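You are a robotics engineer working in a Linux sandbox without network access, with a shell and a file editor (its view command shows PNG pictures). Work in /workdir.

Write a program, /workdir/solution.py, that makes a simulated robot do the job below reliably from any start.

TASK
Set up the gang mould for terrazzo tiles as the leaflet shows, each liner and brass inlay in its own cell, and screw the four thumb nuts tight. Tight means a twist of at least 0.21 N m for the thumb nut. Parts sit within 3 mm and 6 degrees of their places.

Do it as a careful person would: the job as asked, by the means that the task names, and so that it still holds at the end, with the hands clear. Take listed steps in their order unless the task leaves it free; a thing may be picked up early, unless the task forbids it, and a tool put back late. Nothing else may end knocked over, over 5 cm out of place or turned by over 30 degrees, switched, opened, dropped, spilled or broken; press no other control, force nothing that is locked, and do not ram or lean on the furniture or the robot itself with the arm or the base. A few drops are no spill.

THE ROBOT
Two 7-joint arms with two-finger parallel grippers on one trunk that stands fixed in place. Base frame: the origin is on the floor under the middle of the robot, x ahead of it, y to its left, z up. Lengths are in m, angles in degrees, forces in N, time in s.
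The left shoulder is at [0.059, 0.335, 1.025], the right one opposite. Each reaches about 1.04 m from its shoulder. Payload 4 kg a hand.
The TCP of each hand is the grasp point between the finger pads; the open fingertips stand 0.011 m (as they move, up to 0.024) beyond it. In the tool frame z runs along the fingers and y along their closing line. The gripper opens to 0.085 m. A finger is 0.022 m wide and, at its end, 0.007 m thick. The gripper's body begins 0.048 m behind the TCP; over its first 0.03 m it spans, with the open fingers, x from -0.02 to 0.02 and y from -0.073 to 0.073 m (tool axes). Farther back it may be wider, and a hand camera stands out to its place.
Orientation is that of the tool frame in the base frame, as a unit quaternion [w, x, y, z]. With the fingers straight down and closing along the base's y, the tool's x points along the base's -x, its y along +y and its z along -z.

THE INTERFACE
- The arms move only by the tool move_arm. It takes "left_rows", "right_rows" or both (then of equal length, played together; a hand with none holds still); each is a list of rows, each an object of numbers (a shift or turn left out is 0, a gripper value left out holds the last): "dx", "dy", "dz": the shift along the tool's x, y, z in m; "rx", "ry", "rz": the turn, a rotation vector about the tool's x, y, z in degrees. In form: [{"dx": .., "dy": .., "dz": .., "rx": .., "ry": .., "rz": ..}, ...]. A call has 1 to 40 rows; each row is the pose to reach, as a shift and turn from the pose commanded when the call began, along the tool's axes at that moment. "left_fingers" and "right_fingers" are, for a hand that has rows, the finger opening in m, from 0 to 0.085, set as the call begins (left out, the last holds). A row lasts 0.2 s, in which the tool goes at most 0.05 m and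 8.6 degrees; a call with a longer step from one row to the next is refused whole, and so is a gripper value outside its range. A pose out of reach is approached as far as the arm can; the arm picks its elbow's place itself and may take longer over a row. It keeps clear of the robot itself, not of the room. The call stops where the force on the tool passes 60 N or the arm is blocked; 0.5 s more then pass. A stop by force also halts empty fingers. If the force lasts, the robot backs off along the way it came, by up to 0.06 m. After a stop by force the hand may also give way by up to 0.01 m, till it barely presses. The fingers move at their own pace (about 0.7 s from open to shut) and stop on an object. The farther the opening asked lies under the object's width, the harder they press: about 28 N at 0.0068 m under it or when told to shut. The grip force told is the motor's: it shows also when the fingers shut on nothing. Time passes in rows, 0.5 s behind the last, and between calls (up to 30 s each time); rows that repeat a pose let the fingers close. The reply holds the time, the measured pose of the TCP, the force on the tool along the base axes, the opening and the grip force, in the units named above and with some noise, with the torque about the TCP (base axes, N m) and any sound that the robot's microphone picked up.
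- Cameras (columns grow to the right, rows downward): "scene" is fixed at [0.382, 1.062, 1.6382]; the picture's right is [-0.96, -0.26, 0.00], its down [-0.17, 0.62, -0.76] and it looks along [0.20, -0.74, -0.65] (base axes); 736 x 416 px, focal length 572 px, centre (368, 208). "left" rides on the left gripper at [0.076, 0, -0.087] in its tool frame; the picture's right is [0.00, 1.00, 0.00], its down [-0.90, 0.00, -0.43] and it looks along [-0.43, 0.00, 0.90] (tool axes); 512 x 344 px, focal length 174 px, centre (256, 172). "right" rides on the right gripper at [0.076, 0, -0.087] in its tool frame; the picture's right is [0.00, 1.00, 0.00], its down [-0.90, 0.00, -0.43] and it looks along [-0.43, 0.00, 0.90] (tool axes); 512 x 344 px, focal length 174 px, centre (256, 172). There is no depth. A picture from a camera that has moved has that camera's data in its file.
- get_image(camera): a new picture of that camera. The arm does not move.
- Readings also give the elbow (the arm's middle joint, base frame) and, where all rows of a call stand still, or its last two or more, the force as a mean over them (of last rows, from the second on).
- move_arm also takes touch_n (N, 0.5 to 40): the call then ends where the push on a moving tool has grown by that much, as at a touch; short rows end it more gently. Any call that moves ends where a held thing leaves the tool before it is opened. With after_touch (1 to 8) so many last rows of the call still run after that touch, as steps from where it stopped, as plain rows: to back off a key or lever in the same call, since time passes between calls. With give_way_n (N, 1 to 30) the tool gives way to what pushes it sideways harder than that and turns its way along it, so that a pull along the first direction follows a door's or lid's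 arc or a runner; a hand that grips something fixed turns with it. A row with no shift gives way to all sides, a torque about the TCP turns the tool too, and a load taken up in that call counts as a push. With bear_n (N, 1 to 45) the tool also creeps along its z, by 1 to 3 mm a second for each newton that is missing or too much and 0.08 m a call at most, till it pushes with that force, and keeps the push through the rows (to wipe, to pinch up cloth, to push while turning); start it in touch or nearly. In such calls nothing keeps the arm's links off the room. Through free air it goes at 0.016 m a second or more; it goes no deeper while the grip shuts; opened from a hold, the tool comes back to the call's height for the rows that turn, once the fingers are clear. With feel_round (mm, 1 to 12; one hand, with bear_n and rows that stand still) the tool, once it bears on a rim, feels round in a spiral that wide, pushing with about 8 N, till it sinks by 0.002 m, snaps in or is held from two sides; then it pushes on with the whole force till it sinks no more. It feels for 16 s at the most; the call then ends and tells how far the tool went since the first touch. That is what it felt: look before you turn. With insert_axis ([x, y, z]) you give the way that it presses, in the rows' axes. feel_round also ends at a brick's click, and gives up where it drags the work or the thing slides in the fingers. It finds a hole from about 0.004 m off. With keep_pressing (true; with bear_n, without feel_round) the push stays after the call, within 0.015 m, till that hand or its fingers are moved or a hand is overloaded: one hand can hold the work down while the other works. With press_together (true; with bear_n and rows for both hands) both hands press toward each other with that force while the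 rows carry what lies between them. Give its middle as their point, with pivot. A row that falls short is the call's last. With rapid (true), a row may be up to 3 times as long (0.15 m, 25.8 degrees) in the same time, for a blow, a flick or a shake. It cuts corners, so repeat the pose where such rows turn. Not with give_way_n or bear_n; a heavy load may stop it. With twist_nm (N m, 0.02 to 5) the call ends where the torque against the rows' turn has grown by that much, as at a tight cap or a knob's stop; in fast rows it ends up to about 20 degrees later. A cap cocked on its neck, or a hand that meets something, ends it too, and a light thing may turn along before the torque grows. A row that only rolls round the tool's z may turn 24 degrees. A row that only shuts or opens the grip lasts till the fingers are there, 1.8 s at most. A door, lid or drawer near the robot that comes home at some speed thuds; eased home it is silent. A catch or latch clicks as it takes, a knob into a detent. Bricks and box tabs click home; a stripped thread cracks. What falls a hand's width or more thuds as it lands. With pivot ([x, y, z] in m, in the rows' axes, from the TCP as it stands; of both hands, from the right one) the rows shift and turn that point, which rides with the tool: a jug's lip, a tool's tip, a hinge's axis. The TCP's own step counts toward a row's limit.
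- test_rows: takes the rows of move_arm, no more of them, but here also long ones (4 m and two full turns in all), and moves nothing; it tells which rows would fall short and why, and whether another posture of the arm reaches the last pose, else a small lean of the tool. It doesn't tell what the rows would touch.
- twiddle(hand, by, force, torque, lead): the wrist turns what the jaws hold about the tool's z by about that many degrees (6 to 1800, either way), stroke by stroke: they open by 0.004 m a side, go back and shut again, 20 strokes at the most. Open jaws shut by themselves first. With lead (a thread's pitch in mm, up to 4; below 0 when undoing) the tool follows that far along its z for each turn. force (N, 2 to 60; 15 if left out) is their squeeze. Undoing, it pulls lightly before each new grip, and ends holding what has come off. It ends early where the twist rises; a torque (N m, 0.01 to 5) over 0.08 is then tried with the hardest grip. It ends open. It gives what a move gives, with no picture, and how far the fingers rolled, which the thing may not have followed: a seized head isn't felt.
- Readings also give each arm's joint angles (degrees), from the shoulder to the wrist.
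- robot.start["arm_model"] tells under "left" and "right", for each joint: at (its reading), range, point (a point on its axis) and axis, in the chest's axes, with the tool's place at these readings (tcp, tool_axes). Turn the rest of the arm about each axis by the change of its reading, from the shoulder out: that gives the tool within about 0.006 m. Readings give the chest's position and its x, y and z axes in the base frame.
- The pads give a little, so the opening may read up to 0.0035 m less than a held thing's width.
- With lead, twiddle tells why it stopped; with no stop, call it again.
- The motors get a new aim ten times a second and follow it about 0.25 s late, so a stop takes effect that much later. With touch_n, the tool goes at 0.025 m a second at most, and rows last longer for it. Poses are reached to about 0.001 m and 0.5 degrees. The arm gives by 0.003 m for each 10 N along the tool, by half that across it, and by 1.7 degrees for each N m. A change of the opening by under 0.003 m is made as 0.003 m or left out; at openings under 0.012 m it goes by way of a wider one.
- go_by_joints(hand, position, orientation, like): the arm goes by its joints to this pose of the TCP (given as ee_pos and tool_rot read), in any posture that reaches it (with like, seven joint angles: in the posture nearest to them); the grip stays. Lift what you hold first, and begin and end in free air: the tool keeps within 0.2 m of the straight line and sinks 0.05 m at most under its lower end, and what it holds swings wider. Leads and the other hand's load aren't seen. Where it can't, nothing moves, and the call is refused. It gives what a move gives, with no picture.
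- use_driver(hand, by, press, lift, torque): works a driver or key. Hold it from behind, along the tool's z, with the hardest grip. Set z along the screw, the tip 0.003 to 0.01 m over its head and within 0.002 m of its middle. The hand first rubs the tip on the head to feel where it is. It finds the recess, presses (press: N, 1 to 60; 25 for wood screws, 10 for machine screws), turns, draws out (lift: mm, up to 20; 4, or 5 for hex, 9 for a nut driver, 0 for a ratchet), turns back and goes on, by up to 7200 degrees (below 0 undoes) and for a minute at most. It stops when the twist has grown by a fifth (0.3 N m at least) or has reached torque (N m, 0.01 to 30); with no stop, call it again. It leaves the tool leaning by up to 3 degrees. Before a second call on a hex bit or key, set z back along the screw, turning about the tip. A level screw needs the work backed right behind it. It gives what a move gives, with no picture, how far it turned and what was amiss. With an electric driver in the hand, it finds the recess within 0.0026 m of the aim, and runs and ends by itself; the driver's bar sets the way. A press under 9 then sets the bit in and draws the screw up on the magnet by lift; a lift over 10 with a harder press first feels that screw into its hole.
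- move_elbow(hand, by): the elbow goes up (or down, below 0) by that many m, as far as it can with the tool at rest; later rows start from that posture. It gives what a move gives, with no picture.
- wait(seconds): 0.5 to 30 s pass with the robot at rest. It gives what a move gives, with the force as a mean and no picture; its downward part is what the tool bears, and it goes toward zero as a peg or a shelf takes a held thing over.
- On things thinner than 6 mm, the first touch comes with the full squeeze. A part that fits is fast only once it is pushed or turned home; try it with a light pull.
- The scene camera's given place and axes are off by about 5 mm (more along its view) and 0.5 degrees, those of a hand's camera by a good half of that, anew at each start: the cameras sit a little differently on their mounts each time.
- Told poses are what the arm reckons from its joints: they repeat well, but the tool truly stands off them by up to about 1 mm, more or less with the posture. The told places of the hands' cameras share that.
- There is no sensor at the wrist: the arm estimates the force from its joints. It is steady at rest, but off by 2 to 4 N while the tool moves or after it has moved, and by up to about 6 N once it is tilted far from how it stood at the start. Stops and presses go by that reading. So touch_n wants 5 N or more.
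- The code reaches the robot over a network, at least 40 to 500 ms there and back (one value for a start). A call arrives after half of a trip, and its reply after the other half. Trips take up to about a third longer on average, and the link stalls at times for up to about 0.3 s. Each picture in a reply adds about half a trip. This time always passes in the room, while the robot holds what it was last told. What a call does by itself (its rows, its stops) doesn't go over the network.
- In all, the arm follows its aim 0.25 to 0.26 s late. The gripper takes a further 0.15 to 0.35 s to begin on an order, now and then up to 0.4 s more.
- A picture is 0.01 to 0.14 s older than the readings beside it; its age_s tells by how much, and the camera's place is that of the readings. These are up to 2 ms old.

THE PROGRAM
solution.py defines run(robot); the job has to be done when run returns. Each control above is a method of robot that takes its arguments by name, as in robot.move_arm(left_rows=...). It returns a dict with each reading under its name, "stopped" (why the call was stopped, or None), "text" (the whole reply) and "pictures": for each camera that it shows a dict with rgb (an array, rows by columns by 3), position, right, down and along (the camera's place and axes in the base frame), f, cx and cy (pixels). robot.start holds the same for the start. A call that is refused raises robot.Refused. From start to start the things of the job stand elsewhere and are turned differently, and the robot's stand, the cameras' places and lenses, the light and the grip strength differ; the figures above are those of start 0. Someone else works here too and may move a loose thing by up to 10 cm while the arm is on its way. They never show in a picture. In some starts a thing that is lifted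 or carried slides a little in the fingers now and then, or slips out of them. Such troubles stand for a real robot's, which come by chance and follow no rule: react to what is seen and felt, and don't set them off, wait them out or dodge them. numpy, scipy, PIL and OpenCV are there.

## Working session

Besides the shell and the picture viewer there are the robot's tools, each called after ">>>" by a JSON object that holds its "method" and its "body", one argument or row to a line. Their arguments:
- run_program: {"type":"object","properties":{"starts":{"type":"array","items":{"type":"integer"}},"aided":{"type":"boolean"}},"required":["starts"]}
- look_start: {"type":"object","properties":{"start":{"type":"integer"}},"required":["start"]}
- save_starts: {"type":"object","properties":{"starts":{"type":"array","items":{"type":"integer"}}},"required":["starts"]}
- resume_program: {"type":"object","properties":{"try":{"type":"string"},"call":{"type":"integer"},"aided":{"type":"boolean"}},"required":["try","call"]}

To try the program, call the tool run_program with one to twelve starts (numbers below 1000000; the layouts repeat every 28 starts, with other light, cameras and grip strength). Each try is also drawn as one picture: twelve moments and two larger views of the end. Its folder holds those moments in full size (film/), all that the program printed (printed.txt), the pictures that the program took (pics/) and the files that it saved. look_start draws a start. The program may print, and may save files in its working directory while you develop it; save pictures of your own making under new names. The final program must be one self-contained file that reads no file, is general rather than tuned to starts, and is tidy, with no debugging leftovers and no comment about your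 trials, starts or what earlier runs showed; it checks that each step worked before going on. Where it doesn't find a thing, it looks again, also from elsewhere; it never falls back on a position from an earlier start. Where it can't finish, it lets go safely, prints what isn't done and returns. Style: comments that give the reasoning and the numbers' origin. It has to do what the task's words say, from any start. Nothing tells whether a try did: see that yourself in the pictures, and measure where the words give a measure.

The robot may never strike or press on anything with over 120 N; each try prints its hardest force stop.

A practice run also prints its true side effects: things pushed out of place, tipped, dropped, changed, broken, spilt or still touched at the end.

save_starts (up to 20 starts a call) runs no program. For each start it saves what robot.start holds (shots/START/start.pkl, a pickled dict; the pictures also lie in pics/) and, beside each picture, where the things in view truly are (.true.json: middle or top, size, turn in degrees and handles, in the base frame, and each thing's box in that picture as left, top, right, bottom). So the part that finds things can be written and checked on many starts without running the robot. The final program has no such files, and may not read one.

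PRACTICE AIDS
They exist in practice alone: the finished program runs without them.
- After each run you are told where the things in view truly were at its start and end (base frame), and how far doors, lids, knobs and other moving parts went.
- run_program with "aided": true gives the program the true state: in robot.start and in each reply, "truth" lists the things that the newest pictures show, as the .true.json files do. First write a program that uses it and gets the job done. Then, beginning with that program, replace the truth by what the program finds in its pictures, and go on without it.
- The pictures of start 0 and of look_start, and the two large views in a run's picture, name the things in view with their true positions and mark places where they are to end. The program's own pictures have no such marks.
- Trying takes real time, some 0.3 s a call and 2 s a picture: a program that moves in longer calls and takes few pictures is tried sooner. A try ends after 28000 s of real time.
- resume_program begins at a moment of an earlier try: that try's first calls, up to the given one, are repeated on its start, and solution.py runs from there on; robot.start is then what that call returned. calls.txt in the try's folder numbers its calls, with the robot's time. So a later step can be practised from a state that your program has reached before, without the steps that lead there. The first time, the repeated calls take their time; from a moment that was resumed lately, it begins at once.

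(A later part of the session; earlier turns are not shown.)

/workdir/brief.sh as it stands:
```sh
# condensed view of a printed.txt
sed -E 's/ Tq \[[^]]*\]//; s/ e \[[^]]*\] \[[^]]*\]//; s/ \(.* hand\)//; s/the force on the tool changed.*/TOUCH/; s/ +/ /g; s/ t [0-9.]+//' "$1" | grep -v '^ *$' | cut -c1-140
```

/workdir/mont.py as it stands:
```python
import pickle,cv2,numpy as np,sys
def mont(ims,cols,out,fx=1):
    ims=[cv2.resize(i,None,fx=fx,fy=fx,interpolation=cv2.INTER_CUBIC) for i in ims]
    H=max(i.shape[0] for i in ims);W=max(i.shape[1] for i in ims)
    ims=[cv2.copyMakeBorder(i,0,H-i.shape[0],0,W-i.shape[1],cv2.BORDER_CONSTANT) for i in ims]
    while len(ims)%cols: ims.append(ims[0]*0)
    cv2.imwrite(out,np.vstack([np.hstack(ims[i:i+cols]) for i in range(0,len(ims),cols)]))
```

```bash
cd /workdir && sed -n 1,290p src/70_job.py
```

```text
# ---------------------------------------------------------------------------
# The job
# ---------------------------------------------------------------------------

SAFE = TABLE + 0.074   # nothing on the bench is as high: the mould with its nuts comes to 68 mm
# Lines along the bench from which to look: distance ahead and twist of the hand. Each further
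# one looks from another side, behind what hid a part before.
SCANS = [(0.67, 90), (0.61, 0), (0.69, 170)]
TWIST = 0.35           # N m: the 0.21 asked for, and what the reading can be off by while the hand turns


def note(*words):
    pass


def check(stopped):
    if stopped:
        raise Trouble(stopped)


def aloft(tool, load=(), level=SAFE):
    """A tool pose, raised till the hand and its load (points in its frame) clear everything."""
    points = np.r_[hand_points(0), hand_points(85), np.reshape(load, (-1, 3))]
    return raised(tool, max(level - apply(tool, points)[:, 2].min(), 0.0))


def parking_place(hand, twist):
    return tool_pose((0.5, 0.52 * SIGN[hand], 0.95), twist * SIGN[hand])


def viewpoints(hand, point):
    """Three tool poses that point at a place, with the camera a third of the way round it each time."""
    outward = unit((point - shoulder(hand)) * (1, 1, 0))
    for twist in np.arctan2(outward[1], outward[0]) / DEG + np.array([60, 180, 300]) * SIGN[hand]:
        for lean in range(0, 41, 5):   # no more than the reach demands
            tool = shift(*point) @ turn(np.cross(outward, Z), lean) @ tool_pose((0, 0, 0), twist)
            tool = aloft(tool @ shift(z=(SAFE - point[2]) / tool[2, 2]))
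            if posture(hand, tool)[0] < REACH:
                break
        yield within_reach(hand, tool)


class Hold:
    """A part in a hand. `grip` is the tool's pose in the part's frame."""

    # How far the part may be from where it is thought to be, about the pads: level along them,
    # across them and upward. Pictures tell its distance poorly, so what has happened to it matters.
    TAKEN = spread(2, 0.3, 0.15, 0.3, 0.15, 0.4)     # it still stands on a known level
    CARRIED = spread(0.4, 0.2, 2.5, 0.2, 0.7, 0.3)   # it may have slid down
    PUSHED = spread(1.3, 0.3, 1.5, 0.3, 2, 0.4)

    def __init__(self, arm, thing, grip, width):
        self.arm, self.thing, self.grip, self.width = arm, thing, grip, width
        self.origin = thing.pose
        self.doubt = self.TAKEN if tilt_of(thing.pose) < 1 else self.PUSHED

    @property
    def load(self):
        return apply(inv(self.grip), self.thing.kind.corners)

    @property
    def lost(self):
        return self.arm.opening < self.width - 4 * MM   # the pads give by 3.5 mm at most

    def refit(self, view):
        """See how the part sits now: it can slide along the pads and turn about their closing line."""
        kind, pose, doubt = self.thing.kind, view.tool @ inv(self.grip), self.doubt
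        pads = view.tool @ shift(z=tip_ahead(self.width) - 5 * MM)
        pads = pads @ turn(Y, np.arctan2(pads[2, 0], pads[2, 2]) / DEG)
        axes, most = inv(pose) @ pads, 4 * doubt
        tilts = int(most[4] / DEG / 3)
        turned = [pads @ turn(Y, 3 * step) @ inv(axes) for step in range(-tilts, tilts + 1)]
        turned += [pose @ turn(Z, angle) for angle in range(5, 30, 5) if kind is NUTS]   # it can roll
        offsets = lattice(pads[:3, 0], pads[:3, 2], most[[0, 2]] / MM // 1.5 * 1.5)
        finds = []
        for first in [pose] + sweep(kind, turned, offsets, [view], ())[:2]:
            start = pose @ turn(Z, yaw_of(inv(pose) @ first) * (kind is NUTS))
            fit = fit_shape(kind.shape, start, [view], doubt, (), (2, 1.5), axes, first)
            surprise = ((to_step(inv(pads) @ fit.pose @ axes) / doubt)[::2] ** 2).sum()
            # By confirmed length: a pose that hides its doubtful edges must not gain by that.
            finds.append((fit.support * fit.length * np.exp(-surprise / 15), fit))
        fit = best(finds)[1]
        note("held", *[s / max(fit.length, 1) for s, _ in finds], merit(kind, fit, [view], ()), inv(pads) @ fit.pose @ axes)
        if merit(kind, fit, [view], ()) < FOUND / 3:
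            raise Trouble(f"the {kind.name} is not seen in the fingers")
        self.thing.pose, self.grip, self.doubt = fit.pose, inv(fit.pose) @ view.tool, self.CARRIED


class Job:
    def __init__(self, robot):
        self.robot, self.readings = robot, dict(robot.start)
        self.arms = {hand: Arm(robot, hand, self.readings) for hand in HANDS}
        self.bench, self.hold = Bench(), None

    # -- Getting about ------------------------------------------------------

    def travel(self, arm, goal, fingers=None):
        """Up, across and down to the goal; the way down ends at a touch."""
        load = self.hold.load if self.hold and self.hold.arm is arm else ()
        start, end = (within_reach(arm.hand, aloft(tool, load)) for tool in (arm.aim, goal))
        across = [aloft(pose, load, SAFE - 0.003) for pose in path(arm.hand, start, end)]
        if apart(arm.aim, start)[0] > 3 * MM:
            check(arm.play(path(arm.hand, arm.aim, start, 0.02)))
        # The elbow drifts sideways over many moves, and the wrist's joints with it.
        drifted = np.abs(arm.joints - posture(arm.hand, arm.aim)[1]).max() > 25
        if not len(load) and (drifted or not passable(arm.hand, [start] + across)):
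            arm.move(raised(start, 0.05))   # as far as it gets
            if not arm.swing(raised(end, 0.05)) and arm.swing(parking_place(arm.hand, 180)):
                arm.swing(raised(end, 0.05))
            across = path(arm.hand, arm.aim, end)
        check(arm.play(across + [end], fingers))
        if apart(end, goal)[0] > MM:
            check(arm.move(goal, pace=0.005, touch_n=12))

    def park(self, arm):
        """Out of the other arm's way and clear of the bench."""
        place = parking_place(arm.hand, 150)
        if apart(arm.aim, place)[0] > 0.02:
            try:
                self.travel(arm, place)
            except Trouble:
                arm.swing(place)

    def use(self, hand):
        self.park(self.arms[HANDS[hand == "left"]])
        return self.arms[hand]

    # -- Looking ------------------------------------------------------------

    def scan(self, hand, ahead, twist):
        """One hand looks along its half of the bench, in pictures that overlap by half."""
        arm, views = self.use(hand), []
        for y in np.arange(0.6, -0.01, -0.12):
            tool = tool_pose((ahead, y * SIGN[hand], 0.873), twist * SIGN[hand])
            self.travel(arm, within_reach(hand, tool), OPEN)
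            views.append(arm.look())
        if arm.lens.wood is None:
            arm.lens.learn_wood(views[1:])
            fit_mount(views)
        return views

    def look_round(self, point):
        """Pictures of a place from three sides."""
        arm, views = self.use(HANDS[int(point[1] < 0)]), []
        for tool in viewpoints(arm.hand, point):
            self.travel(arm, tool, OPEN)
            views.append(arm.look())
        return views

    def inspect(self, kind, point):
        self.bench.examine(kind, point, self.look_round(point))

    def make_sure(self, *kinds):
        for thing in self.bench.loose(*kinds):
            if not thing.sure:
                self.bench.forget(thing)
                self.inspect(thing.kind, thing.middle)

    def survey(self):
        """Check the known parts and look for all others, from new sides while any is missing."""
        bench, views = self.bench, []
        for ahead, twist in SCANS:
            views += [view for hand in HANDS for view in self.scan(hand, ahead, twist)]
            bench.find_all(views)
            if bench.missing([BASE]):
                continue
            self.make_sure(*PARTS)
            for kind in dict.fromkeys(bench.missing(PARTS)):
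                for point in bench.strays(kind, views):
                    if bench.missing([kind]):
                        self.inspect(kind, point)
            if not bench.missing(PARTS):
                return bench.trails.clear()
            note("missing", *[kind.name for kind in bench.missing(PARTS)])
        if bench.missing([BASE]):
            raise Trouble("the base is not to be found")

    # -- The base -----------------------------------------------------------

    def slide_base(self):
        """Both hands take the two near studs and slide the base to where they reach all of it."""
        base = self.bench.base
        goal = working_place(base.pose, self.bench.room(base))
        note("slide", base.pose, goal)
        if max(apart(base.pose, goal) / np.array([4 * MM, 2])) < 1:
            return
        studs = np.array([(x, y, STUD_TOP - 16) for x, y in STUDS]) * MM
        near = studs[np.argsort(apply(base.pose, studs)[:, 0])[:2]]
        near = near[np.argsort(-apply(base.pose, near)[:, 1])]
        grips = {}
        for hand, stud in zip(HANDS, near):
            # Cameras and wrists outward, so that the hands have room side by side.
            twist = -90 * SIGN[hand] + wrap(yaw_of(base.pose) - 90, 180)
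            options = [inv(base.pose) @ tool_pose(apply(base.pose, stud), twist, lean * Y)
                       @ shift(z=-tip_ahead(0.0)) for lean in range(0, -26, -5)]
            able = np.isfinite(strain(hand, base.pose @ options, 0.04) + strain(hand, goal @ options, 0.04))
            grips[hand] = options[able.argmax() if able.any() else -1]
        self.park(self.arms["left"])
        for hand in HANDS[::-1]:
            arm = self.arms[hand]
            self.travel(arm, aloft(base.pose @ grips[hand]), 0.03)
            self.bench.refit_mould([arm.look()])
            check(arm.move(base.pose @ grips[hand], pace=0.005, touch_n=10))
        # The two cameras differ a little about the base's place; each hand stays where it is.
        grips = {hand: inv(base.pose) @ arm.aim for hand, arm in self.arms.items()}
        self.together(grips, [base.pose], 0.0)
        if min(arm.opening for arm in self.arms.values()) < 3 * MM:
            raise Trouble("a hand has missed its stud")
        step = to_step(inv(base.pose) @ goal)
        count = int(apart(base.pose, goal)[0] / 0.003 + apart(base.pose, goal)[1]) + 1
        self.together(grips, [base.pose @ from_step(step * min(i / count, 1)) for i in range(1, count + 3)])
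        self.bench.move_mould(goal)
        self.together(grips, [goal], 0.03)
        for arm in self.arms.values():
            check(arm.move(within_reach(arm.hand, aloft(arm.aim)), pace=0.02))
        self.bench.refit_mould([self.arms["left"].look()])

    def together(self, grips, poses, fingers=None):
        """Move both hands with the base through its poses."""
        options = {hand + "_rows": arm.rows([pose @ grips[hand] for pose in poses])
                   for hand, arm in self.arms.items()}
        if fingers is not None:
            options.update({hand + "_fingers": fingers for hand in HANDS})
        stopped = self.arms["left"].note(self.robot.move_arm(**options))
        for hand, arm in self.arms.items():
            arm.resync(None if stopped else poses[-1] @ grips[hand])
        check(stopped)

    # -- Picking and placing ------------------------------------------------

    def take(self, thing, carry, insist):
        """Grip a part as planned; False if a close look at it calls for a new plan first."""
        arm, kind = self.use(carry.hand), thing.kind

        def above():
            tool = thing.pose @ carry.grip
            way = way_in(tool)
            return within_reach(arm.hand, shift(*way / way[2] * (aloft(tool)[2, 3] - tool[2, 3])) @ tool)

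        thing.pose, self.bench.begun = carry.origin, True
        self.travel(arm, above(), OPEN)
        if not self.bench.confirm(thing, arm.look()) and not (insist and thing.kind is kind and thing.sure):
            return False
        tool, thing.sure = thing.pose @ carry.grip, not askew(thing.pose)   # a failed grip may tip it
        check(arm.move(above(), fingers=carry.width + 2 * carry.play))
        stopped = arm.move(shift(*way_in(tool) * 0.025) @ tool, tool, pace=0.005, touch_n=10)
        if arm.is_off(tool):   # the fingertips may just touch down
            raise Trouble(stopped or "the hand did not get to the " + kind.name)
        # Closing centres the part between the pads and squares it to them.
        miss = to_step(inv(tool) @ arm.pose) * (1, 0, 1, 0, 1, 0)
        arm.play([arm.aim], 0.0, free=False)
        state(arm, "gripped %.1f" % (carry.width * 1000))
        if not -0.004 < arm.opening - carry.width < 0.002:
            raise Trouble("the fingers did not close on the " + kind.name)
        self.hold = Hold(arm, thing, carry.grip @ from_step(miss), carry.width)
        self.hold.refit(arm.look())
        check(arm.move(shift(*way_in(tool) * 0.012) @ arm.aim, pace=0.004))
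        return True

    def line_up(self, targets, height):
        """Bring the held part above the best of the targets, and see how it sits in the fingers.

        Returns the target, the fingers' play there and the last picture.
        """
        hold, arm = self.hold, self.hold.arm
        for _ in range(3):
            landing = plan_landing(hold.thing.kind, arm.hand, aloft(arm.aim, hold.load), hold.grip, hold.width,
                                   targets, height, self.bench.room(hold.thing))
            if not landing:
                raise Trouble(f"the {hold.thing.kind.name} can't be set in as it is held")
            goal = raised(landing[0], height) @ hold.grip
            if apart(arm.aim, goal)[0] > 0.02:
                self.travel(arm, goal)
            else:
                check(arm.move(raised(goal, 0.005), goal, pace=0.005, touch_n=12))
            view = arm.look()
            if hold.lost:
                raise Trouble(f"the {hold.thing.kind.name} has slipped out")
            hold.refit(view)
            if max(apart(goal, raised(landing[0], height) @ hold.grip) / np.array([3 * MM, 2])) < 1:
                break
        return (*landing, view)

    def release(self, play):
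        arm, width, self.hold = self.hold.arm, self.hold.width, None
        arm.play([arm.aim], width + 2 * min(play, 0.004), free=False)
        check(arm.move(within_reach(arm.hand, aloft(arm.aim)), pace=0.015))
```

```bash
cd /workdir && sed -n 290,540p src/70_job.py; cat mk.sh final.py dev/full.py dev/drop.py dev/par.py
```

```text
    def set_down(self, spots):
        hold, arm = self.hold, self.hold.arm
        spot, play, _ = self.line_up(spots, 0.025)
        tool = spot @ hold.grip
        if not arm.press(raised(tool, 0.025), raised(tool, 0.006), pace=0.004, force=8):
            arm.press(raised(tool, -0.003), pace=0.001, force=6)
        if hold.lost or arm.pose[2, 3] > tool[2, 3] + 0.008:
            raise Trouble(f"the {hold.thing.kind.name} did not get down to its spot")
        state(arm, "set down %.1f" % ((arm.pose[2, 3] - tool[2, 3]) * 1000))
        hold.thing.pose, hold.thing.sure = spot, True
        self.release(play)

    def fetch(self, seat):
        """Take the best-placed part for a seat, by way of a free spot where one grip won't do."""
        bench = self.bench
        for turn_number in range(12):
            self.make_sure(seat.kind)
            targets = alike(seat.kind, raised(bench.place_of(seat), seat.rest))
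            plans = [(*plan_carry(thing, targets, seat.entry + 0.005, bench.room(thing), bench.base.pose), thing)
                     for thing in bench.loose(seat.kind)]
            carry, direct, cost, thing = min(plans, key=lambda plan: plan[2], default=[None] * 4)
            if not carry:   # the step's other parts go first: one of them may be in the way
                step = next(step for step in bench.steps if seat in step)
                step.append(step.pop(step.index(seat)))
                break
            note("plan", seat.name, carry.hand, direct, cost, twist_and_lean(carry.grip)[1][1], carry.width * 1000, carry.play * 1000, tilt_of(carry.origin), tilt_of(carry.target))
            if self.take(thing, carry, turn_number % 3 == 2):
                if direct:
                    return
                self.set_down([carry.target])
        raise Trouble("no way was found to bring the " + seat.name)

    def insert(self, seat, tool):
        """Lower the held part into its seat; True if it went all the way."""
        arm = self.hold.arm

        def depth():
            return arm.pose[2, 3] - tool[2, 3]

        if not arm.press(raised(tool, max(seat.entry - 0.009, -0.002)), pace=0.001, force=6):
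            arm.press(raised(tool, -0.003), pace=0.002, force=7)
        state(arm, "down %.1f" % (depth() * 1000))
        # Halfway to the lowest ledge that may hold it up: its own guide, or a liner beside it.
        home = (seat.rest + min(seat.entry, LINER * MM)) / 2
        for push in (8, 8, 15):   # a rim may hold it up, then the shoulder below a stud's thread
            if depth() > home and not self.hold.lost:
                arm.play([arm.aim] * 3, bear_n=push, feel_round=3, insert_axis=(-arm.aim[2, :3]).tolist())
                state(arm, "felt %.1f %s" % (depth() * 1000, (arm.pose[:2, 3] - tool[:2, 3]).round(4) * 1000))
        return depth() < home and np.linalg.norm(arm.pose[:2, 3] - tool[:2, 3]) < 6 * MM

    def start_nut(self, seat, tool):
        """Set the held nut on its stud and turn it in by a tooth; True if a light pull finds it fast."""
        arm, grip = self.hold.arm, self.hold.grip
        arm.press(raised(tool, seat.entry - 0.003), pace=0.001, force=6)
        tool = raised(tool, arm.pose[2, 3] - tool[2, 3])
        poses = [tool @ inv(grip) @ turn(Z, -angle) @ grip for angle in np.linspace(0, NUTS.period, 5)]
        # The arm is soft: aiming 4 mm lower presses with about 5 N.
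        check(arm.play([raised(pose, -0.004) for pose in poses] + poses[-1:], free=False))
        arm.press(raised(poses[-1], 0.006), pace=0.001, force=6)
        fast = arm.pose[2, 3] < tool[2, 3] + 0.0025
        state(arm, "nut %.1f %s" % ((tool @ inv(grip))[2, 3] * 1000 - 787, fast))
        check(arm.play(poses[-1:], free=False))
        return fast

    def bring_home(self, seat):
        """Put the held part in its seat, with a new look before each attempt; gives the fingers' play."""
        bench, hold, arm = self.bench, self.hold, self.hold.arm
        height = max(seat.entry + 0.008, 0.022)
        # A nut finds its stud from 1.3 mm off and can't feel round, so it is tried beside the aim too.
        asides = [(0, 0)] * 2 + list(polygon(1.5 * MM, 4)) * (seat.kind is NUTS)
        for aside in asides:
            place = raised(bench.place_of(seat), seat.rest)
            target, play, view = self.line_up(alike(seat.kind, place), height - seat.rest)
            bench.refit_mould([view])
            if seat.on:   # a liner has a little play, mostly in turning about its pin
                offset = bench.seated(seat.on, [view], spread(0.5, 0.2, 0.1, 0.03, 0.03, 0.5))[1]
                seat.on.thing.pose = levelled(seat.on.thing.pose @ offset)
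            pose = bench.place_of(seat) @ inv(place) @ target
            tool, lower = shift(*aside) @ pose @ hold.grip, self.start_nut if seat.kind is NUTS else self.insert
            if not arm.press(raised(tool, seat.entry + 0.006), raised(tool, seat.entry + 0.004), pace=0.003, force=8):
                if lower(seat, tool) and not hold.lost:
                    hold.thing.pose = raised(pose, seat.rest * (seat.kind is NUTS))
                    return play
            self.draw_out(tool[2, 3] + height)
        raise Trouble(f"the {seat.name} does not go in")

    def draw_out(self, level):
        """Lift the held part till the TCP is at this level. A part that sticks is let go of."""
        hold, arm = self.hold, self.hold.arm
        hold.doubt, low = Hold.PUSHED, -np.inf
        arm.play([raised(arm.aim, 0.004)] * 2, free=False)   # takes the push off
        while arm.pose[2, 3] > low + 2 * MM and not hold.lost:
            low = arm.pose[2, 3]
            # Lifting the mould by one edge takes some 12 N.
            if low > level or not arm.press(raised(arm.aim, level - low), pace=0.002, force=10):
                return check(arm.play([arm.aim] * 2))
        hold.thing.pose = arm.pose @ inv(hold.grip)
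        self.release(0.003)
        raise Trouble(f"the {hold.thing.kind.name} has stayed behind")

    def check_seat(self, seat, arm):
        """See that a part has stayed where the hand left it; where one picture leaves doubt, look round it."""
        bench, thing, play = self.bench, seat.thing, spread(1, 1, 1, 1, 1, 2)
        for close in (True, False):
            views = [arm.look()] if close else self.look_round(thing.middle)
            bench.refit_mould(views)
            if bench.seated(seat, views, play)[0] > (CLEARLY if close else FOUND):
                return
        bench.forget(thing)
        raise Trouble(f"the {seat.name} is not seen in its place")

    def fill(self, seat):
        self.fetch(seat)
        arm, play = self.hold.arm, self.bring_home(seat)
        seat.thing = self.hold.thing
        self.release(play)
        if seat.kind is not NUTS:   # a nut has been tried with a pull
            self.check_seat(seat, arm)

    # -- The nuts -----------------------------------------------------------

    def tighten(self, seat, stops):
        """Turn a nut, with strokes of the whole hand about its stud, till so many have met the torque."""
        bench, width = self.bench, 30 * MM
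        plan = plan_strokes(bench.place_of(seat), bench.room(seat.thing))
        if not plan:
            raise Trouble(f"no hand can turn {seat.name}")
        arm, grip, stroke = self.use(plan[0]), *plan[1:]
        note("strokes", arm.hand, stroke, *twist_and_lean(grip)[1], twist_and_lean(bench.place_of(seat) @ grip)[0])
        self.travel(arm, within_reach(arm.hand, aloft(bench.place_of(seat) @ grip)), width + 0.012)
        bench.refit_mould([arm.look()])
        place = bench.place_of(seat)

        def arc(first, last, sink):
            count = int(abs(last - first) / 7.5) + 1
            return [raised(place @ turn(Z, -first - share * (last - first)) @ grip, sink * (0.5 - share))
                    for share in np.arange(1, count + 1) / count]

        def centred():
            """The arm yields to the nut along the closing line, which tells where the stud is."""
            closing = arm.aim[:3, 1]
            return shift(*closing * (closing @ (arm.pose[:3, 3] - arm.aim[:3, 3]))) @ place

        check(arm.move(aloft(place @ grip), raised(place @ grip, 0.5 * MM), pace=0.004, touch_n=10))
        for number in range(max(int(THREAD - seat.turned), 0) // stroke + 12):
            arm.play([arm.aim], 0.0, free=False)
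            if not -0.004 < arm.opening - width < 0.002:
                break
            place = centred()
            stopped = arm.play(arc(0, stroke, MM), free=False, twist_nm=TWIST)
            angle, place = -wrap(yaw_of(inv(place) @ arm.aim @ inv(grip))), centred()
            seat.turned += angle
            state(arm, "stroke %d %.0f" % (number, seat.turned))
            arm.play([arm.aim], width + 0.012, free=False)
            # A twist that rises long before the nut can be down comes from something else.
            stops -= "torque" in (stopped or "") and seat.turned > 0.8 * THREAD
            if not stops:
                break
            check(arm.play(arc(angle, 0, -MM)))
        if stops:
            if not seat.tight:   # it may never have caught its thread
                bench.forget(seat.thing)
            raise Trouble(f"{seat.name} does not get tight")
        seat.tight, seat.thing.pose = True, bench.place_of(seat)
        check(arm.move(within_reach(arm.hand, aloft(arm.aim)), pace=0.015))

    # -- The whole ----------------------------------------------------------

    def put_away(self):
        """Set what is held on a free spot, or else back where it came from."""
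        hold, arm, bench = self.hold, self.hold.arm, self.bench
        self.draw_out(within_reach(arm.hand, aloft(arm.aim, hold.load))[2, 3])
        try:
            self.set_down(free_spots(hold.thing.kind, bench.room(hold.thing), bench.base.pose) + [hold.origin])
        except Trouble:
            if self.hold and not hold.lost:
                tool = hold.origin @ hold.grip
                self.travel(arm, within_reach(arm.hand, aloft(tool, hold.load)))
                arm.press(raised(tool, -0.01), pace=0.003, force=7)
                hold.thing.pose = arm.pose @ inv(hold.grip)

    def free_hands(self):
        """Set aside what is held, and lift both hands clear."""
        try:
            if self.hold and not self.hold.lost:
                self.put_away()
        except Trouble as trouble:
            print("While setting a part aside:", trouble)
        if self.hold:   # it has fallen, or will now
            self.hold.thing.pose = self.hold.arm.pose @ inv(self.hold.grip)
            self.bench.forget(self.hold.thing, self.hold.origin)
        self.hold = None
        for arm in self.arms.values():
            if apart(arm.aim, aloft(arm.aim))[0] > 3 * MM:
                arm.play([arm.aim], arm.opening + 0.008, free=False)
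                arm.move(within_reach(arm.hand, aloft(arm.aim)), pace=0.01)

    def persist(self, action, *arguments):
        """Do a step; after any trouble, look at the whole bench again and begin the step anew."""
        for attempt in range(6):
            try:
                if attempt:
                    self.free_hands()
                    self.survey()
                return action(*arguments)
            except (Trouble, self.robot.Refused) as trouble:
                last = trouble
                print(f"{self.readings['time_s']:.0f} s:", trouble)
        raise Trouble(last)

    def begin(self):
        for hand, arm in self.arms.items():
            arm.swing(parking_place(hand, 90))
        self.survey()

    def advance(self, step):
        """Do the next open seat of a step, if there is one."""
        seat = next((seat for seat in step if not seat.done), None)
        if seat and not seat.thing and not self.bench.adopt(seat):
            self.fill(seat)
        if seat and seat.kind is NUTS:
            self.tighten(seat, 3)

    def work(self):
        if not self.bench.things:
            self.persist(self.begin)
            self.persist(self.slide_base)
            dump(self, "base")
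        for step in self.bench.steps:
            while not all(seat.done for seat in step):
                self.persist(self.advance, step)
                dump(self, sum(seat.done for seat in self.bench.seats))
        for seat in self.bench.steps[-1][:-1]:   # the later nuts have drawn the straps down further
            self.persist(self.tighten, seat, 1)

    def finish(self):
        """Let go of everything and take the hands back to where they began."""
        try:
            self.free_hands()
            for arm in self.arms.values():
                self.park(arm)
            for arm in self.arms.values():
                arm.swing(arm.home)
        except (Trouble, self.robot.Refused) as trouble:
            print("While clearing the hands:", trouble)
cd /workdir; cat src/*.py dev/rec.py "$@" > solution.py; python3 -c "import ast;ast.parse(open('solution.py').read())"
# builds the final solution.py from src, without the development hooks
import glob,re,ast
s=''.join(open(f).read() for f in sorted(glob.glob('/workdir/src/*.py')))
s=s.replace('def note(*words):\n    pass\n\n\n','')
s=''.join(l for l in s.splitlines(True) if not re.match(r'\s+(note|state|dump)\(',l))
s=s.replace('        if not self.bench.things:\n            self.persist(self.begin)\n            self.persist(self.slide_base)\n','        self.persist(self.begin)\n        self.persist(self.slide_base)\n')
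s=s.replace('for number in range(max(int(THREAD','for _ in range(max(int(THREAD')
ast.parse(s); open('/workdir/solution.py','w').write(s); print(len(s.splitlines()),'lines')
def run(robot):
    job=devjob(robot)
    try: job.work()
    except Trouble as e: print('GIVE UP',e)
    except Exception:
        import traceback; traceback.print_exc(file=sys.stdout)
    job.finish()
    summary(job)
RNG=np.random.default_rng(0); WANT=[False]; TRUTH=[]
_travel=Job.travel
def travel(self,arm,goal,fingers=None):
    if self.hold and self.hold.arm is arm and WANT[0] and apart(arm.aim,goal)[0]>.05:
        WANT[0]=False; load=self.hold.load
        start,end=(within_reach(arm.hand,aloft(t,load)) for t in (arm.aim,goal))
        across=[aloft(p,load,SAFE-.003) for p in path(arm.hand,start,end)]
        check(arm.play(path(arm.hand,arm.aim,start,.02)))
        k=int(RNG.integers(len(across)))
        if k: check(arm.play(across[:k]))
        arm.play((across[k:]+[end]*3)[:3],self.hold.width+.012); arm.play([arm.aim],0.0,free=False)
        raise Trouble('TEST DROP of %s at %d/%d'%(self.hold.thing.kind.name,k,len(across)))
    _travel(self,arm,goal,fingers)
Job.travel=travel
_examine=Bench.examine
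def examine(self,kind,point,views):
    pickle.dump((kind.name,point,[(t.kind.name,t.pose) for t in self.things],[self.things.index(s.thing) if s.thing else None for s in self.seats],JOB[0].robot.n),open('ex_%d.pkl'%JOB[0].robot.n,'wb'))
    n=len(self.things); _examine(self,kind,point,views)
    T=[t for t in JOB[0].robot.last.get('truth') or [] if kind.name.split()[-1] in t['name']]
    got=self.things[-1] if len(self.things)>n else None; p=got.middle if got else point
    t=min(T,key=lambda t:np.linalg.norm(p-t['centre']),default=None)
    print('   ex',JOB[0].robot.n,kind.name,(p*1000).round(),'%s tilt %.0f'%(got.kind.name[:3],tilt_of(got.pose)) if got else 'NOTHING','true',t and (t['name'][:3],((t['centre']-p)*1000).round().tolist(),t['tilt']))
Bench.examine=examine
def run(robot):
    global RNG
    RNG=np.random.default_rng(int(robot.start['left_ee_pos'][0]*1e4)+SEED)
    job=devjob(robot)
    try:
        job.persist(job.begin); job.persist(job.slide_base); dump(job,'base')
        for i,seat in enumerate(job.bench.seats):
            if seat.on and not seat.on.thing: continue
            WANT[0]=RNG.random()<PROB.get(seat.kind.name.split()[-1],0)
            for attempt in range(4):
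                try:
                    if attempt: job.free_hands(); job.survey()
                    if not job.bench.loose(seat.kind) and attempt>1: break
                    job.fill(seat); break
                except (Trouble,robot.Refused) as e: print(f"{job.readings['time_s']:.0f} s #{job.robot.n}:",e)
            dump(job,i)
            if not seat.thing:
                print('GAVE UP',seat.name); job.free_hands()
                if not job.bench.loose(seat.kind): seat.kind.count-=1
    except Exception:
        import traceback; traceback.print_exc(file=sys.stdout)
    job.finish()
    builtins.print('seats',sum(bool(s.thing) for s in job.bench.seats),'cpu',round(time.process_time()))
SEED=0; PROB=dict(side=.3,liner=.5,inlay=.6,divider=.5,strap=.4,nut=.5)
```

```bash
cd /workdir && ls runs | tail -20; cat t78.py t71.py; cat dev/rec.py; cat cases.py off.py | head -120
```

```text
029_start8
030_start0
030_start7
030_start8
031_start10
031_start12
031_start4
031_start5
031_start6
031_start9
032_start43
032_start44
032_start45
032_start46
032_start48
032_start49
032_start51
032_start53
032_start54
032_start55
from cases import *
# top view of the believed world at a call
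def topview(things,c,r=.2,px=700):
    im=np.full((px,px,3),255,np.uint8); s=px/(2*r)
    col={'wood':(150,200,230),'grey':(120,120,120),'white':(200,200,200),'dark':(0,0,0),'brass':(0,150,200),'red':(0,0,255),'green':(0,170,0),'blue':(255,0,0),'yellow':(0,220,220)}
    S=sorted([(apply(t.pose,so.corners)[:,2].max(),i,j) for i,t in enumerate(things) for j,so in enumerate(t.kind.shape.solids)])
    for _,i,j in S:
        t=things[i]; P=apply(t.pose,t.kind.shape.solids[j].corners); uv=np.c_[-(P[:,1]-c[1]),-(P[:,0]-c[0])]*s+px/2
        h=cv2.convexHull(uv.round().astype(np.int32)); cv2.fillConvexPoly(im,h,col[t.kind.colour]); cv2.polylines(im,[h],True,(60,60,60),1)
    return im
def bench_at(run,c):
    L=logs(run); i=min(range(len(L)),key=lambda k:abs(L[k]['n']-int(c))); b=Bench(); b.things=[Thing(ALLK[a],p) for a,p in L[i]['things']]
    for s in b.seats:
        if not s.on or s.on.thing: b.adopt(s)
    return b
if __name__=='__main__':
    ims=[]
    for a in sys.argv[1:]:
        run,c=a.split(':'); b=bench_at(run,c); ims.append(topview(b.things,b.base.pose[:3,3]-(.06,.03,0),.24,500))
    mont(ims,3,'v/a.png')
from off import *
import time
# righting plans for random toppled poses
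rng=np.random.default_rng(int(sys.argv[2]))
b=loadck(sys.argv[1])
cases={'divider':[turn(X,90),turn(X,-90)],'thumb nut':[turn(X,180),turn(Y,90)@turn(Z,15)],'red liner':[turn(X,180),turn(X,170)],'green liner':[turn(X,180)],'square inlay':[turn(Y,90)],'hexagon inlay':[turn(Y,90)],'round inlay':[turn(Y,90)]}
for name,atts in cases.items():
    k=ALLK[name]; out=[]
    for rep in range(4):
        room=b.room()
        for _ in range(500):
            att=atts[rng.integers(len(atts))]
            p=shift(rng.uniform(.55,.82),rng.uniform(-.4,.2))@turn(Z,rng.uniform(0,360))@att@shift(*-k.middle)
            p=rested(k,p,[TABLE,BOARD][rng.integers(2)])
            if room.bears(k,p) and room.gaps(apply(p,k.skin)).min()>-1e-4: break
        t=Thing(k,p); t0=time.time(); s='(%.2f %.2f)'%tuple(t.middle[:2])
        for leg in range(4):
            c=plan_righting(t,room,b.base.pose)
            if not c: s+=' NONE'; break
            s+=f" {c.hand[0]}{tilt_of(c.origin@c.grip@DOWN):.0f}>{tilt_of(c.target@c.grip@DOWN):.0f}/{c.cost:.0f}"
            t.pose=c.target
            if not askew(t.pose): break
        out.append(s+' %.0fs'%(time.time()-t0))
    print(name,' | '.join(out),flush=True)


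import pickle, time, os, sys, builtins
EVENTS=[]
def print(*a):
    t=' '.join(map(str,a)); EVENTS.append(t); log('!!',t)
def log(*a):
    with open('trace.txt','a') as f: builtins.print(*a,file=f)
def summary(job):
    builtins.print('seats',sum(bool(s.thing) for s in job.bench.seats),'tight',sum(s.tight for s in job.bench.seats),'calls',job.robot.n,'cpu',round(time.process_time()))
    for e in EVENTS[-12:]: builtins.print(e[:150])
class Spy:
    """counts calls, logs pictures"""
    def __init__(s,robot): s.r=robot; s.start=robot.start; s.Refused=robot.Refused; s.n=0; s.last=None
    def __getattr__(s,k):
        f=getattr(s.r,k)
        def g(**kw):
            s.n+=1
            try: s.last=f(**kw)
            except s.Refused as e: print('REFUSED',k,e); raise
            with open('replies.txt','a') as h: builtins.print('#',s.n,k,{a:(b if not a.endswith('rows') else (len(b),[round(x*(1000 if i<3 else 1),1) for i,x in enumerate(b[-1].values())])) for a,b in kw.items()},'\n',s.last.get('text'),file=h)
            return s.last
        return g
_look=Arm.look
TAG=['']; JOB=[]
def look(self,tag=None):
    pic=self.robot.get_image(camera=self.hand)
    picture=pic["pictures"][self.hand]
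    small={k:v for k,v in picture.items() if k!='rgb'}; small['png']=cv2.imencode('.png',np.ascontiguousarray(picture['rgb']))[1]
    with open('log.pkl','ab') as f: pickle.dump(dict(things=[(t.kind.name,t.pose) for t in JOB[0].bench.things] if JOB else [],tag=tag or TAG[0],held=(JOB[0].hold.thing.kind.name,JOB[0].hold.grip,JOB[0].hold.doubt is not Hold.PUSHED) if JOB and JOB[0].hold else None,cam=self.hand,pic=small,mount=self.lens.mount.copy(),wood=self.lens.wood,opening=self.opening,truth=pic.get('truth'),t=self.readings['time_s'],J=self.joints,aim=self.aim,n=getattr(self.robot,'n',0)),f)
    log('  [look',self.hand[0],self.robot.n,']')
    return View(picture, self.lens, self.opening)
Arm.look=look
np.set_printoptions(suppress=True,linewidth=200)
def pp(T): return f"[{T[0,3]*1000:.1f} {T[1,3]*1000:.1f} {T[2,3]*1000:.1f}] yaw {yaw_of(T):.1f} tilt {tilt_of(T):.1f}"
def ps(T):
    s=to_step(T); return str(np.round(np.r_[s[:3]*1000,s[3:]/DEG],2))
def state(a,tag=''):
    e=to_step(a.pose@inv(a.aim)); log(tag,a.hand[0],np.round(a.pose[:3,3]*1000,1),'e',np.round((a.pose[:3,3]-a.aim[:3,3])*1000,1),np.round(e[3:]/DEG,2),'F',np.round(a.force,1),'Tq',a.readings[a.hand+'_ft_torque'],'w',round(a.opening*1000,1),a.readings[a.hand+'_gripper_force'],'t',a.readings['time_s'],(a.readings['stopped'] or '')[:70].replace('stopped in row','').replace('the force on the tool changed by as much as was','TOUCH'),[v for k,v in a.readings.items() if 'sound' in k or 'hear' in k] or '')
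def note(*w):
    log(' ',*[(pp(x) if np.linalg.norm(x[:3,3])>.2 else ps(x)) if isinstance(x,np.ndarray) and x.shape==(4,4) else (round(float(x),2) if isinstance(x,(float,np.floating)) else x) for x in w])
ALLK={k.name:k for k in [BASE,SIDES,STRAPS,DIVIDERS,NUTS,TRAY,LINER_TRAY,RACK,CRADLE,*LINERS.values(),*INLAYS.values()]}
def dump(job,name):
    b=job.bench
    d=dict(things=[(t.kind.name,t.pose) for t in b.things],seats=[b.things.index(s.thing) if s.thing else None for s in b.seats],
           arms={h:(a.aim,a.doubt,a.lens.mount,a.lens.wood) for h,a in job.arms.items()},readings={k:v for k,v in job.readings.items() if k not in('pictures','truth')},n=job.robot.n,nuts=[(s.turned,s.tight) for s in b.seats])
    pickle.dump(d,open(f'ck_{name}.pkl','wb')); log('== checkpoint',name,'call',job.robot.n,'t',job.readings['time_s'],'cpu',round(time.process_time()))
def restore(job,f):
    d=pickle.load(open(f,'rb')); b=job.bench
    b.things=[Thing(ALLK[n],p) for n,p in d['things']]
    for s,i in zip(b.seats,d['seats']): s.thing=None if i is None else b.things[i]
    for t in [b.base]+[s.thing for s in b.seats if s.thing]: t.pose=levelled(t.pose)
    for h,a in job.arms.items(): a.aim,a.doubt,a.lens.mount,a.lens.wood=d['arms'][h]
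    job.readings.update(d['readings']); job.robot.n=d['n']
    for s,n in zip(b.seats,d.get('nuts',[])): s.turned,s.tight=n
def devjob(robot,f=None):
    r=Spy(robot); st=r.start
    if f: r.start=dict(pickle.load(open(f,'rb'))['readings'])
    job=Job(r); JOB.append(job)
    if f: restore(job,f)
    return job
def autock(robot,pat='*'):
    import glob
    def d(f):
        r=pickle.load(open(f,'rb'))['readings']; s=robot.start
        return sum(np.abs(np.array(r[k])-s[k]).sum() for k in ('left_joint angles','right_joint angles'))+abs(r['time_s']-s['time_s'])*.02
    f=min(glob.glob(f'/workdir/runs/{pat}/ck_*.pkl'),key=d); log('resuming',f,d(f)); builtins.print('resuming',f,round(d(f),2)); return f
from off import *
_L={}
def logs(run):
    if run not in _L: _L.clear(); _L[run]=rlog(run)
    return _L[run]
def views_of(ls):
    lenses={}; V=[]
    for l in ls:
        v=logview(l,lenses.get(l['cam'])); lenses[l['cam']]=v.lens; v.n=l['n']; V.append(v)
    return V
def survey_after(run,n,count=12):
    L=logs(run); S=[i for i,l in enumerate(L) if abs(l['aim'][2,3]-.873)<1.5e-3 and not l.get('held') and l['n']>n][:count]
    return views_of([L[i] for i in S]),[Thing(ALLK[a],p) for a,p in L[min(S[-1]+1,len(L)-1)]['things']]
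CASES=[("030_start7","hexagon inlay",748,(706,-2,756),(685,-184),(720,80)),("030_start7","strap",1424,(694,185,787),(676,485),(675,160)),("030_start7","divider",1064,(687,217,783),(585,-95),(720,280)),("030_start7","divider",1178,(645,-20,753),(685,-95),(720,160)),
 ("030_start8","round inlay",385,(724,-214,760),(756,-397),(735,-170)),("030_start8","square inlay",630,(694,-219,766),(593,-374),(735,-110)),("030_start8","divider",1257,(739,-250,771),(785,-295),(730,-140)),("030_start8","divider",1482,(799,-253,757),(735,-295),(730,-24)),
 ("029_start3","red liner",100,(718,-5,774),(560,-130),(727,0))]
import pickle,glob,sys
def lib(files=None):
    g={}
    for f in sorted(glob.glob('/workdir/src/*.py')):
        exec(compile(open(f).read(),f,'exec'),g)
    return g
globals().update(lib())
from mont import mont
def toolpose(st,h):
    q=st[h+'_tool_rot']; T=shift(*st[h+'_ee_pos']); T[:3,:3]=Rotation.from_quat([q[1],q[2],q[3],q[0]]).as_matrix(); return T
def oldview(l,mount=np.eye(4)):
    h=l['cam']; return View(l['pic'],mount,toolpose(l['state'],h),l['state'][h+'_gripper_width'])
def draw(view,things,fx=3,others=(),crop=None,hand=False,pad=15):
    im=cv2.resize(np.ascontiguousarray(view.rgb[...,::-1]),None,fx=fx,fy=fx,interpolation=cv2.INTER_CUBIC)
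    allp=[]
    for i,(sh,po) in enumerate(things):
        s=view.edges_of(sh,po,[t for j,t in enumerate(things) if j!=i]+list(others))
        if not len(s): continue
        px=view.project(apply(po,s[:,:3])); allp.append(px)
        for u in (px+.5)*fx-.5: cv2.circle(im,(int(round(u[0]*16)),int(round(u[1]*16))),8 if fx<4 else 14,(255,0,255),-1,cv2.LINE_AA,4)
    if hand:
        for so in hand_shape(view.opening).in_view:
            px=view.project(apply(view.tool,so.corners)); hull=cv2.convexHull(np.clip((px+.5)*fx-.5,-5e3,5e3).astype(np.int32))
            cv2.polylines(im,[hull],True,(0,255,0),1)
    if crop and allp:
        a=np.vstack(allp); lo=np.maximum(a.min(0)-pad,0)*fx; hi=(a.max(0)+pad)*fx
        im=im[int(lo[1]):int(hi[1]),int(lo[0]):int(hi[0])]
    return im
def pp(T): 
    return f"[{T[0,3]*1000:.2f} {T[1,3]*1000:.2f} {T[2,3]*1000:.2f}] yaw {yaw_of(T):.2f} tilt {tilt_of(T):.2f}"
def ps(T):
    s=to_step(T); return str(np.round(np.r_[s[:3]*1000,s[3:]/DEG],2))
def dimfit(make,d0,poses,viewsets,loose,others=(),mountfree=False,mount=np.eye(4),iters=(4,3,2,2,2),sig=2.0):
    """make(dims)->Shape with constant sample count is not guaranteed, so use per-iteration numeric derivative via nearest sample index"""
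    from scipy.optimize import least_squares
    names=list(d0); d=np.array([d0[k] for k in names],float); dinit=d.copy(); poses=list(poses); exp=list(poses)
    for reach in iters:
        sh=make(dict(zip(names,d))); D=[]
        for k in range(len(d)):
            for e in (1e-3,-1e-3):
                dd=d.copy(); dd[k]+=e; s2=make(dict(zip(names,dd)))
                if len(s2.samples)==len(sh.samples): break
            D.append((s2.samples[:,:3]-sh.samples[:,:3])/e)
        D=np.stack(D,-1)
        sh.samples=np.c_[sh.samples,np.arange(len(sh.samples))]
        n=len(d)+6*len(poses)+6; A=np.zeros((n,n)); b=np.zeros(n); tot=0;L=0;sq=0
        for i,(po,views) in enumerate(zip(poses,viewsets)):
            sl=slice(len(d)+6*i,len(d)+6*i+6); A[sl,sl]+=np.diag(loose**-2.); b[sl]-=to_step(inv(exp[i])@po)/loose**2
            for v in views:
                s=v.edges_of(sh,po,others)
                if not len(s): continue
                m=Matches(v,s,po,reach); pts,miss,w=m.errors(po,reach*0.35); g=m.gradient(pts)
                J=np.zeros((len(s),n)); J[:,:len(d)]=np.einsum('ni,nik->nk',g@po[:3,:3],D[s[:,14].astype(int)])
                J[:,sl]=lever(pts,g,po)
                if mountfree: J[:,-6:]=-lever(pts,g,v.camera)
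                A+=J.T@(J*w[:,None]); b-=J.T@(miss*w); tot+=w.sum(); L+=m.length.sum(); sq+=(w*miss**2).sum()
        pm=spread(3,3,3,.4,.4,.4)**-2.; A[-6:,-6:]+=np.diag(pm)
        if mountfree: b[-6:]-=pm*to_step(mount)
        A[:len(d),:len(d)]+=np.eye(len(d))/sig**2; b[:len(d)]-=(d-dinit)/sig**2
        x=np.linalg.solve(A,b); d+=x[:len(d)]
        for i in range(len(poses)): poses[i]=poses[i]@from_step(x[len(d)+6*i:len(d)+6*i+6])
        if mountfree:
            mount=mount@from_step(x[-6:])
            for vs in viewsets:
                for v in vs: v.lens.mount=mount
    sd=np.sqrt(np.diag(np.linalg.inv(A)))[:len(d)]
    print(' '.join(f'{k}={v:.2f}({s:.2f})' for k,v,s in zip(names,d,sd)),'| support %.2f rms %.2f'%(tot/L,np.sqrt(sq/tot)))
    return dict(zip(names,d)),poses,mount
def logview(l,lens=None):
    if lens is None: lens=Lens(); lens.mount=l['mount']; lens.wood=l.get('wood')
    v=View(l['pic'],lens,l['opening']); v.tag=l['tag']; v.cam=l['cam']; return v
def loadlog(n): return pickle.load(open(glob.glob(f'/workdir/runs/{n:03d}_*/log.pkl')[0],'rb'))

SURV={int(f.split('start')[1].split('/')[0]):f for f in sorted(glob.glob('/workdir/runs/00[89]_*/log.pkl'))}
def surv(s): return pickle.load(open(SURV[s],'rb'))

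def survviews(s):
    le={h:Lens() for h in HANDS}; V=[logview(l,le[l['cam']]) for l in surv(s)]
    for h in HANDS: le[h].learn_wood([v for v in V if v.cam==h and v.tag=='survey'])
    for h in HANDS: W=[v for v in V if v.cam==h and v.tag=="survey"]; fit_mount(W)
    return V

def readlog(path):
    L=[]
    with open(path,'rb') as f:
        while True:
            try: l=pickle.load(f)
            except EOFError: return L
            if isinstance(l,list): return l
            if 'pic' in l: l['pic']['rgb']=cv2.imdecode(l['pic']['png'],1)
            L.append(l)
np.set_printoptions(suppress=True,linewidth=200)
SURV.pop(8); SURV.pop(24)
for f in sorted(glob.glob('/workdir/runs/0[1-9]*_start*/log.pkl')+glob.glob('/workdir/runs/[1-9]*_start*/log.pkl')):
    s=int(f.split('start')[1].split('/')[0])
    if 'resume' not in f and s not in SURV: SURV[s]=f
def surv(s): return [l for l in readlog(SURV[s])[:16] if l['tag'] in ('survey','cal')]
ALLK={k.name:k for k in [BASE,SIDES,STRAPS,DIVIDERS,NUTS,TRAY,LINER_TRAY,RACK,CRADLE,*LINERS.values(),*INLAYS.values()]}
def rlog(n): return readlog(glob.glob(f'/workdir/runs/{n}*/log.pkl')[0])
def world(l,boards=False): return [(ALLK[n].shape,p) for n,p in l['things'] if boards or ALLK[n].colour!='wood']
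def loadck(f):
    d=pickle.load(open(f,'rb')); b=Bench()
    b.things=[Thing(ALLK[n],p) for n,p in d['things']]
    for s,i in zip(b.seats,d['seats']): s.thing=None if i is None else b.things[i]
```

```bash
cd /workdir && grep -h '^!!' runs/032_*/trace.txt | head -80; cat tr.sh rp.sh t76.py t77.py
```

```text
!! 294 s: the hand did not get to the green liner
!! 357 s: no way was found to bring the green liner
!! 546 s: no way was found to bring the green liner
!! 587 s: no way was found to bring the green liner
!! 632 s: no way was found to bring the green liner
!! 681 s: no way was found to bring the green liner
!! 728 s: no way was found to bring the green liner
!! 775 s: no way was found to bring the green liner
!! GIVE UP no way was found to bring the green liner
!! 717 s: the divider 5 is not seen in its place
!! 814 s: no way was found to bring the divider 5
!! 1311 s: no way was found to bring the divider 5
!! 1424 s: no way was found to bring the divider 5
!! 1925 s: no way was found to bring the divider 5
!! 2030 s: no way was found to bring the divider 5
!! GIVE UP no way was found to bring the divider 5
!! 514 s: the round inlay is not where it was
!! 404 s: stopped in row 3 (right hand): the held thing left the tool; the commanded pose is now the measured one
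!! 625 s: stopped in row 4 (left hand): the held thing left the tool; the commanded pose is now the measured one
!! 990 s: the divider 3 does not go in
!! 1379 s: the strap, plain side does not go in
!! 156 s: stopped in row 12 (left hand): the held thing left the tool; the commanded pose is now the measured one
!! 226 s: no way was found to bring the slotted side, pin side
!! 347 s: no way was found to bring the slotted side, pin side
!! 396 s: no way was found to bring the slotted side, pin side
!! 455 s: no way was found to bring the slotted side, pin side
!! 516 s: no way was found to bring the slotted side, pin side
!! 577 s: no way was found to bring the slotted side, pin side
!! 639 s: no way was found to bring the slotted side, pin side
!! GIVE UP no way was found to bring the slotted side, pin side
!! 548 s: the divider 1 is not seen in its place
!! 1301 s: the divider 1 does not go in
!! 1863 s: the divider is not where it was
!! 1919 s: the divider is not where it was
!! 2128 s: the divider is not where it was
!! 181 s: no way was found to bring the green liner
!! 336 s: no way was found to bring the green liner
!! 367 s: no way was found to bring the green liner
!! 410 s: no way was found to bring the green liner
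!! 452 s: no way was found to bring the green liner
!! 521 s: no way was found to bring the green liner
!! 570 s: no way was found to bring the green liner
!! GIVE UP no way was found to bring the green liner
# tr.sh RUN FROM TO : condensed trace between two call numbers
bash brief.sh runs/$1/trace.txt | awk -v a=$2 -v b=$3 '/look/{n=$3+0} n>=a&&n<=b' | grep -v 'found\|^stroke\|traces' | sed -E 's/ F \[[^]]*\]//; s/: it sank and bears.*/ SANK/; s/ cpu.*//' | awk '/look/{printf "%s", $3 " "; next}{print}' | cut -c1-140
# rp.sh RUN FROM TO : condensed replies
awk -v a=$2 -v b=$3 '/^# /{on=($2>=a&&$2<=b)} on' runs/$1/replies.txt | grep -v 'joint angles\|elbow\|chest\|tool_rot\|ft_torque' | awk -v h=$4 '/^#/{print ""; print; next} {if(h!="" && $0 ~ "^"h) next; printf "%s | ", $0}' | sed 's/left_//g; s/right_//g; s/gripper_//g' | cut -c1-420
echo
from cases import *
import time
G=Bench.find.__globals__; _id=G['identify']; ALL=[]
def ident(k,*a):
    r=_id(k,*a); ALL.append((k,*r,a[0])); return r
G['identify']=ident
for run in sys.argv[1:]:
    L=logs(run); le={}
    for l in L[:14]:
        if l['wood'] is not None and l['cam'] not in le: le[l['cam']]=logview(l).lens
    for l in L:
        if l['cam'] not in le and l['wood'] is not None: le[l['cam']]=logview(l).lens
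    V=[logview(l,le[l['cam']]) for l in L[:12]]; b=Bench(); ALL.clear(); t0=time.time()
    b.find_all(V); print(run,[k.name for k in b.missing(PARTS)],round(time.time()-t0),[(t.kind.name,round(tilt_of(t.pose))) for t in b.things if not t.sure])
    for k,m,p,g in ALL:
        if b.missing([k]) or (not all(t.sure for t in b.all_of(k)) and len(sys.argv)<4): print('   ',k.name,round(m,2),pp(p),pp(g))
from cases import *
# usage: t77.py run:call[:raw] ...  whole pictures with the world drawn
ims=[]
for a in sys.argv[1:]:
    run,c,*raw=a.split(':'); L=logs(run); i=min(range(len(L)),key=lambda k:abs(L[k]['n']-int(c)))
    ims.append(draw(logview(L[i]),[] if raw else world(L[min(i+1,len(L)-1)]),2)[:560,130:900])
mont(ims,2,'v/a.png')
```

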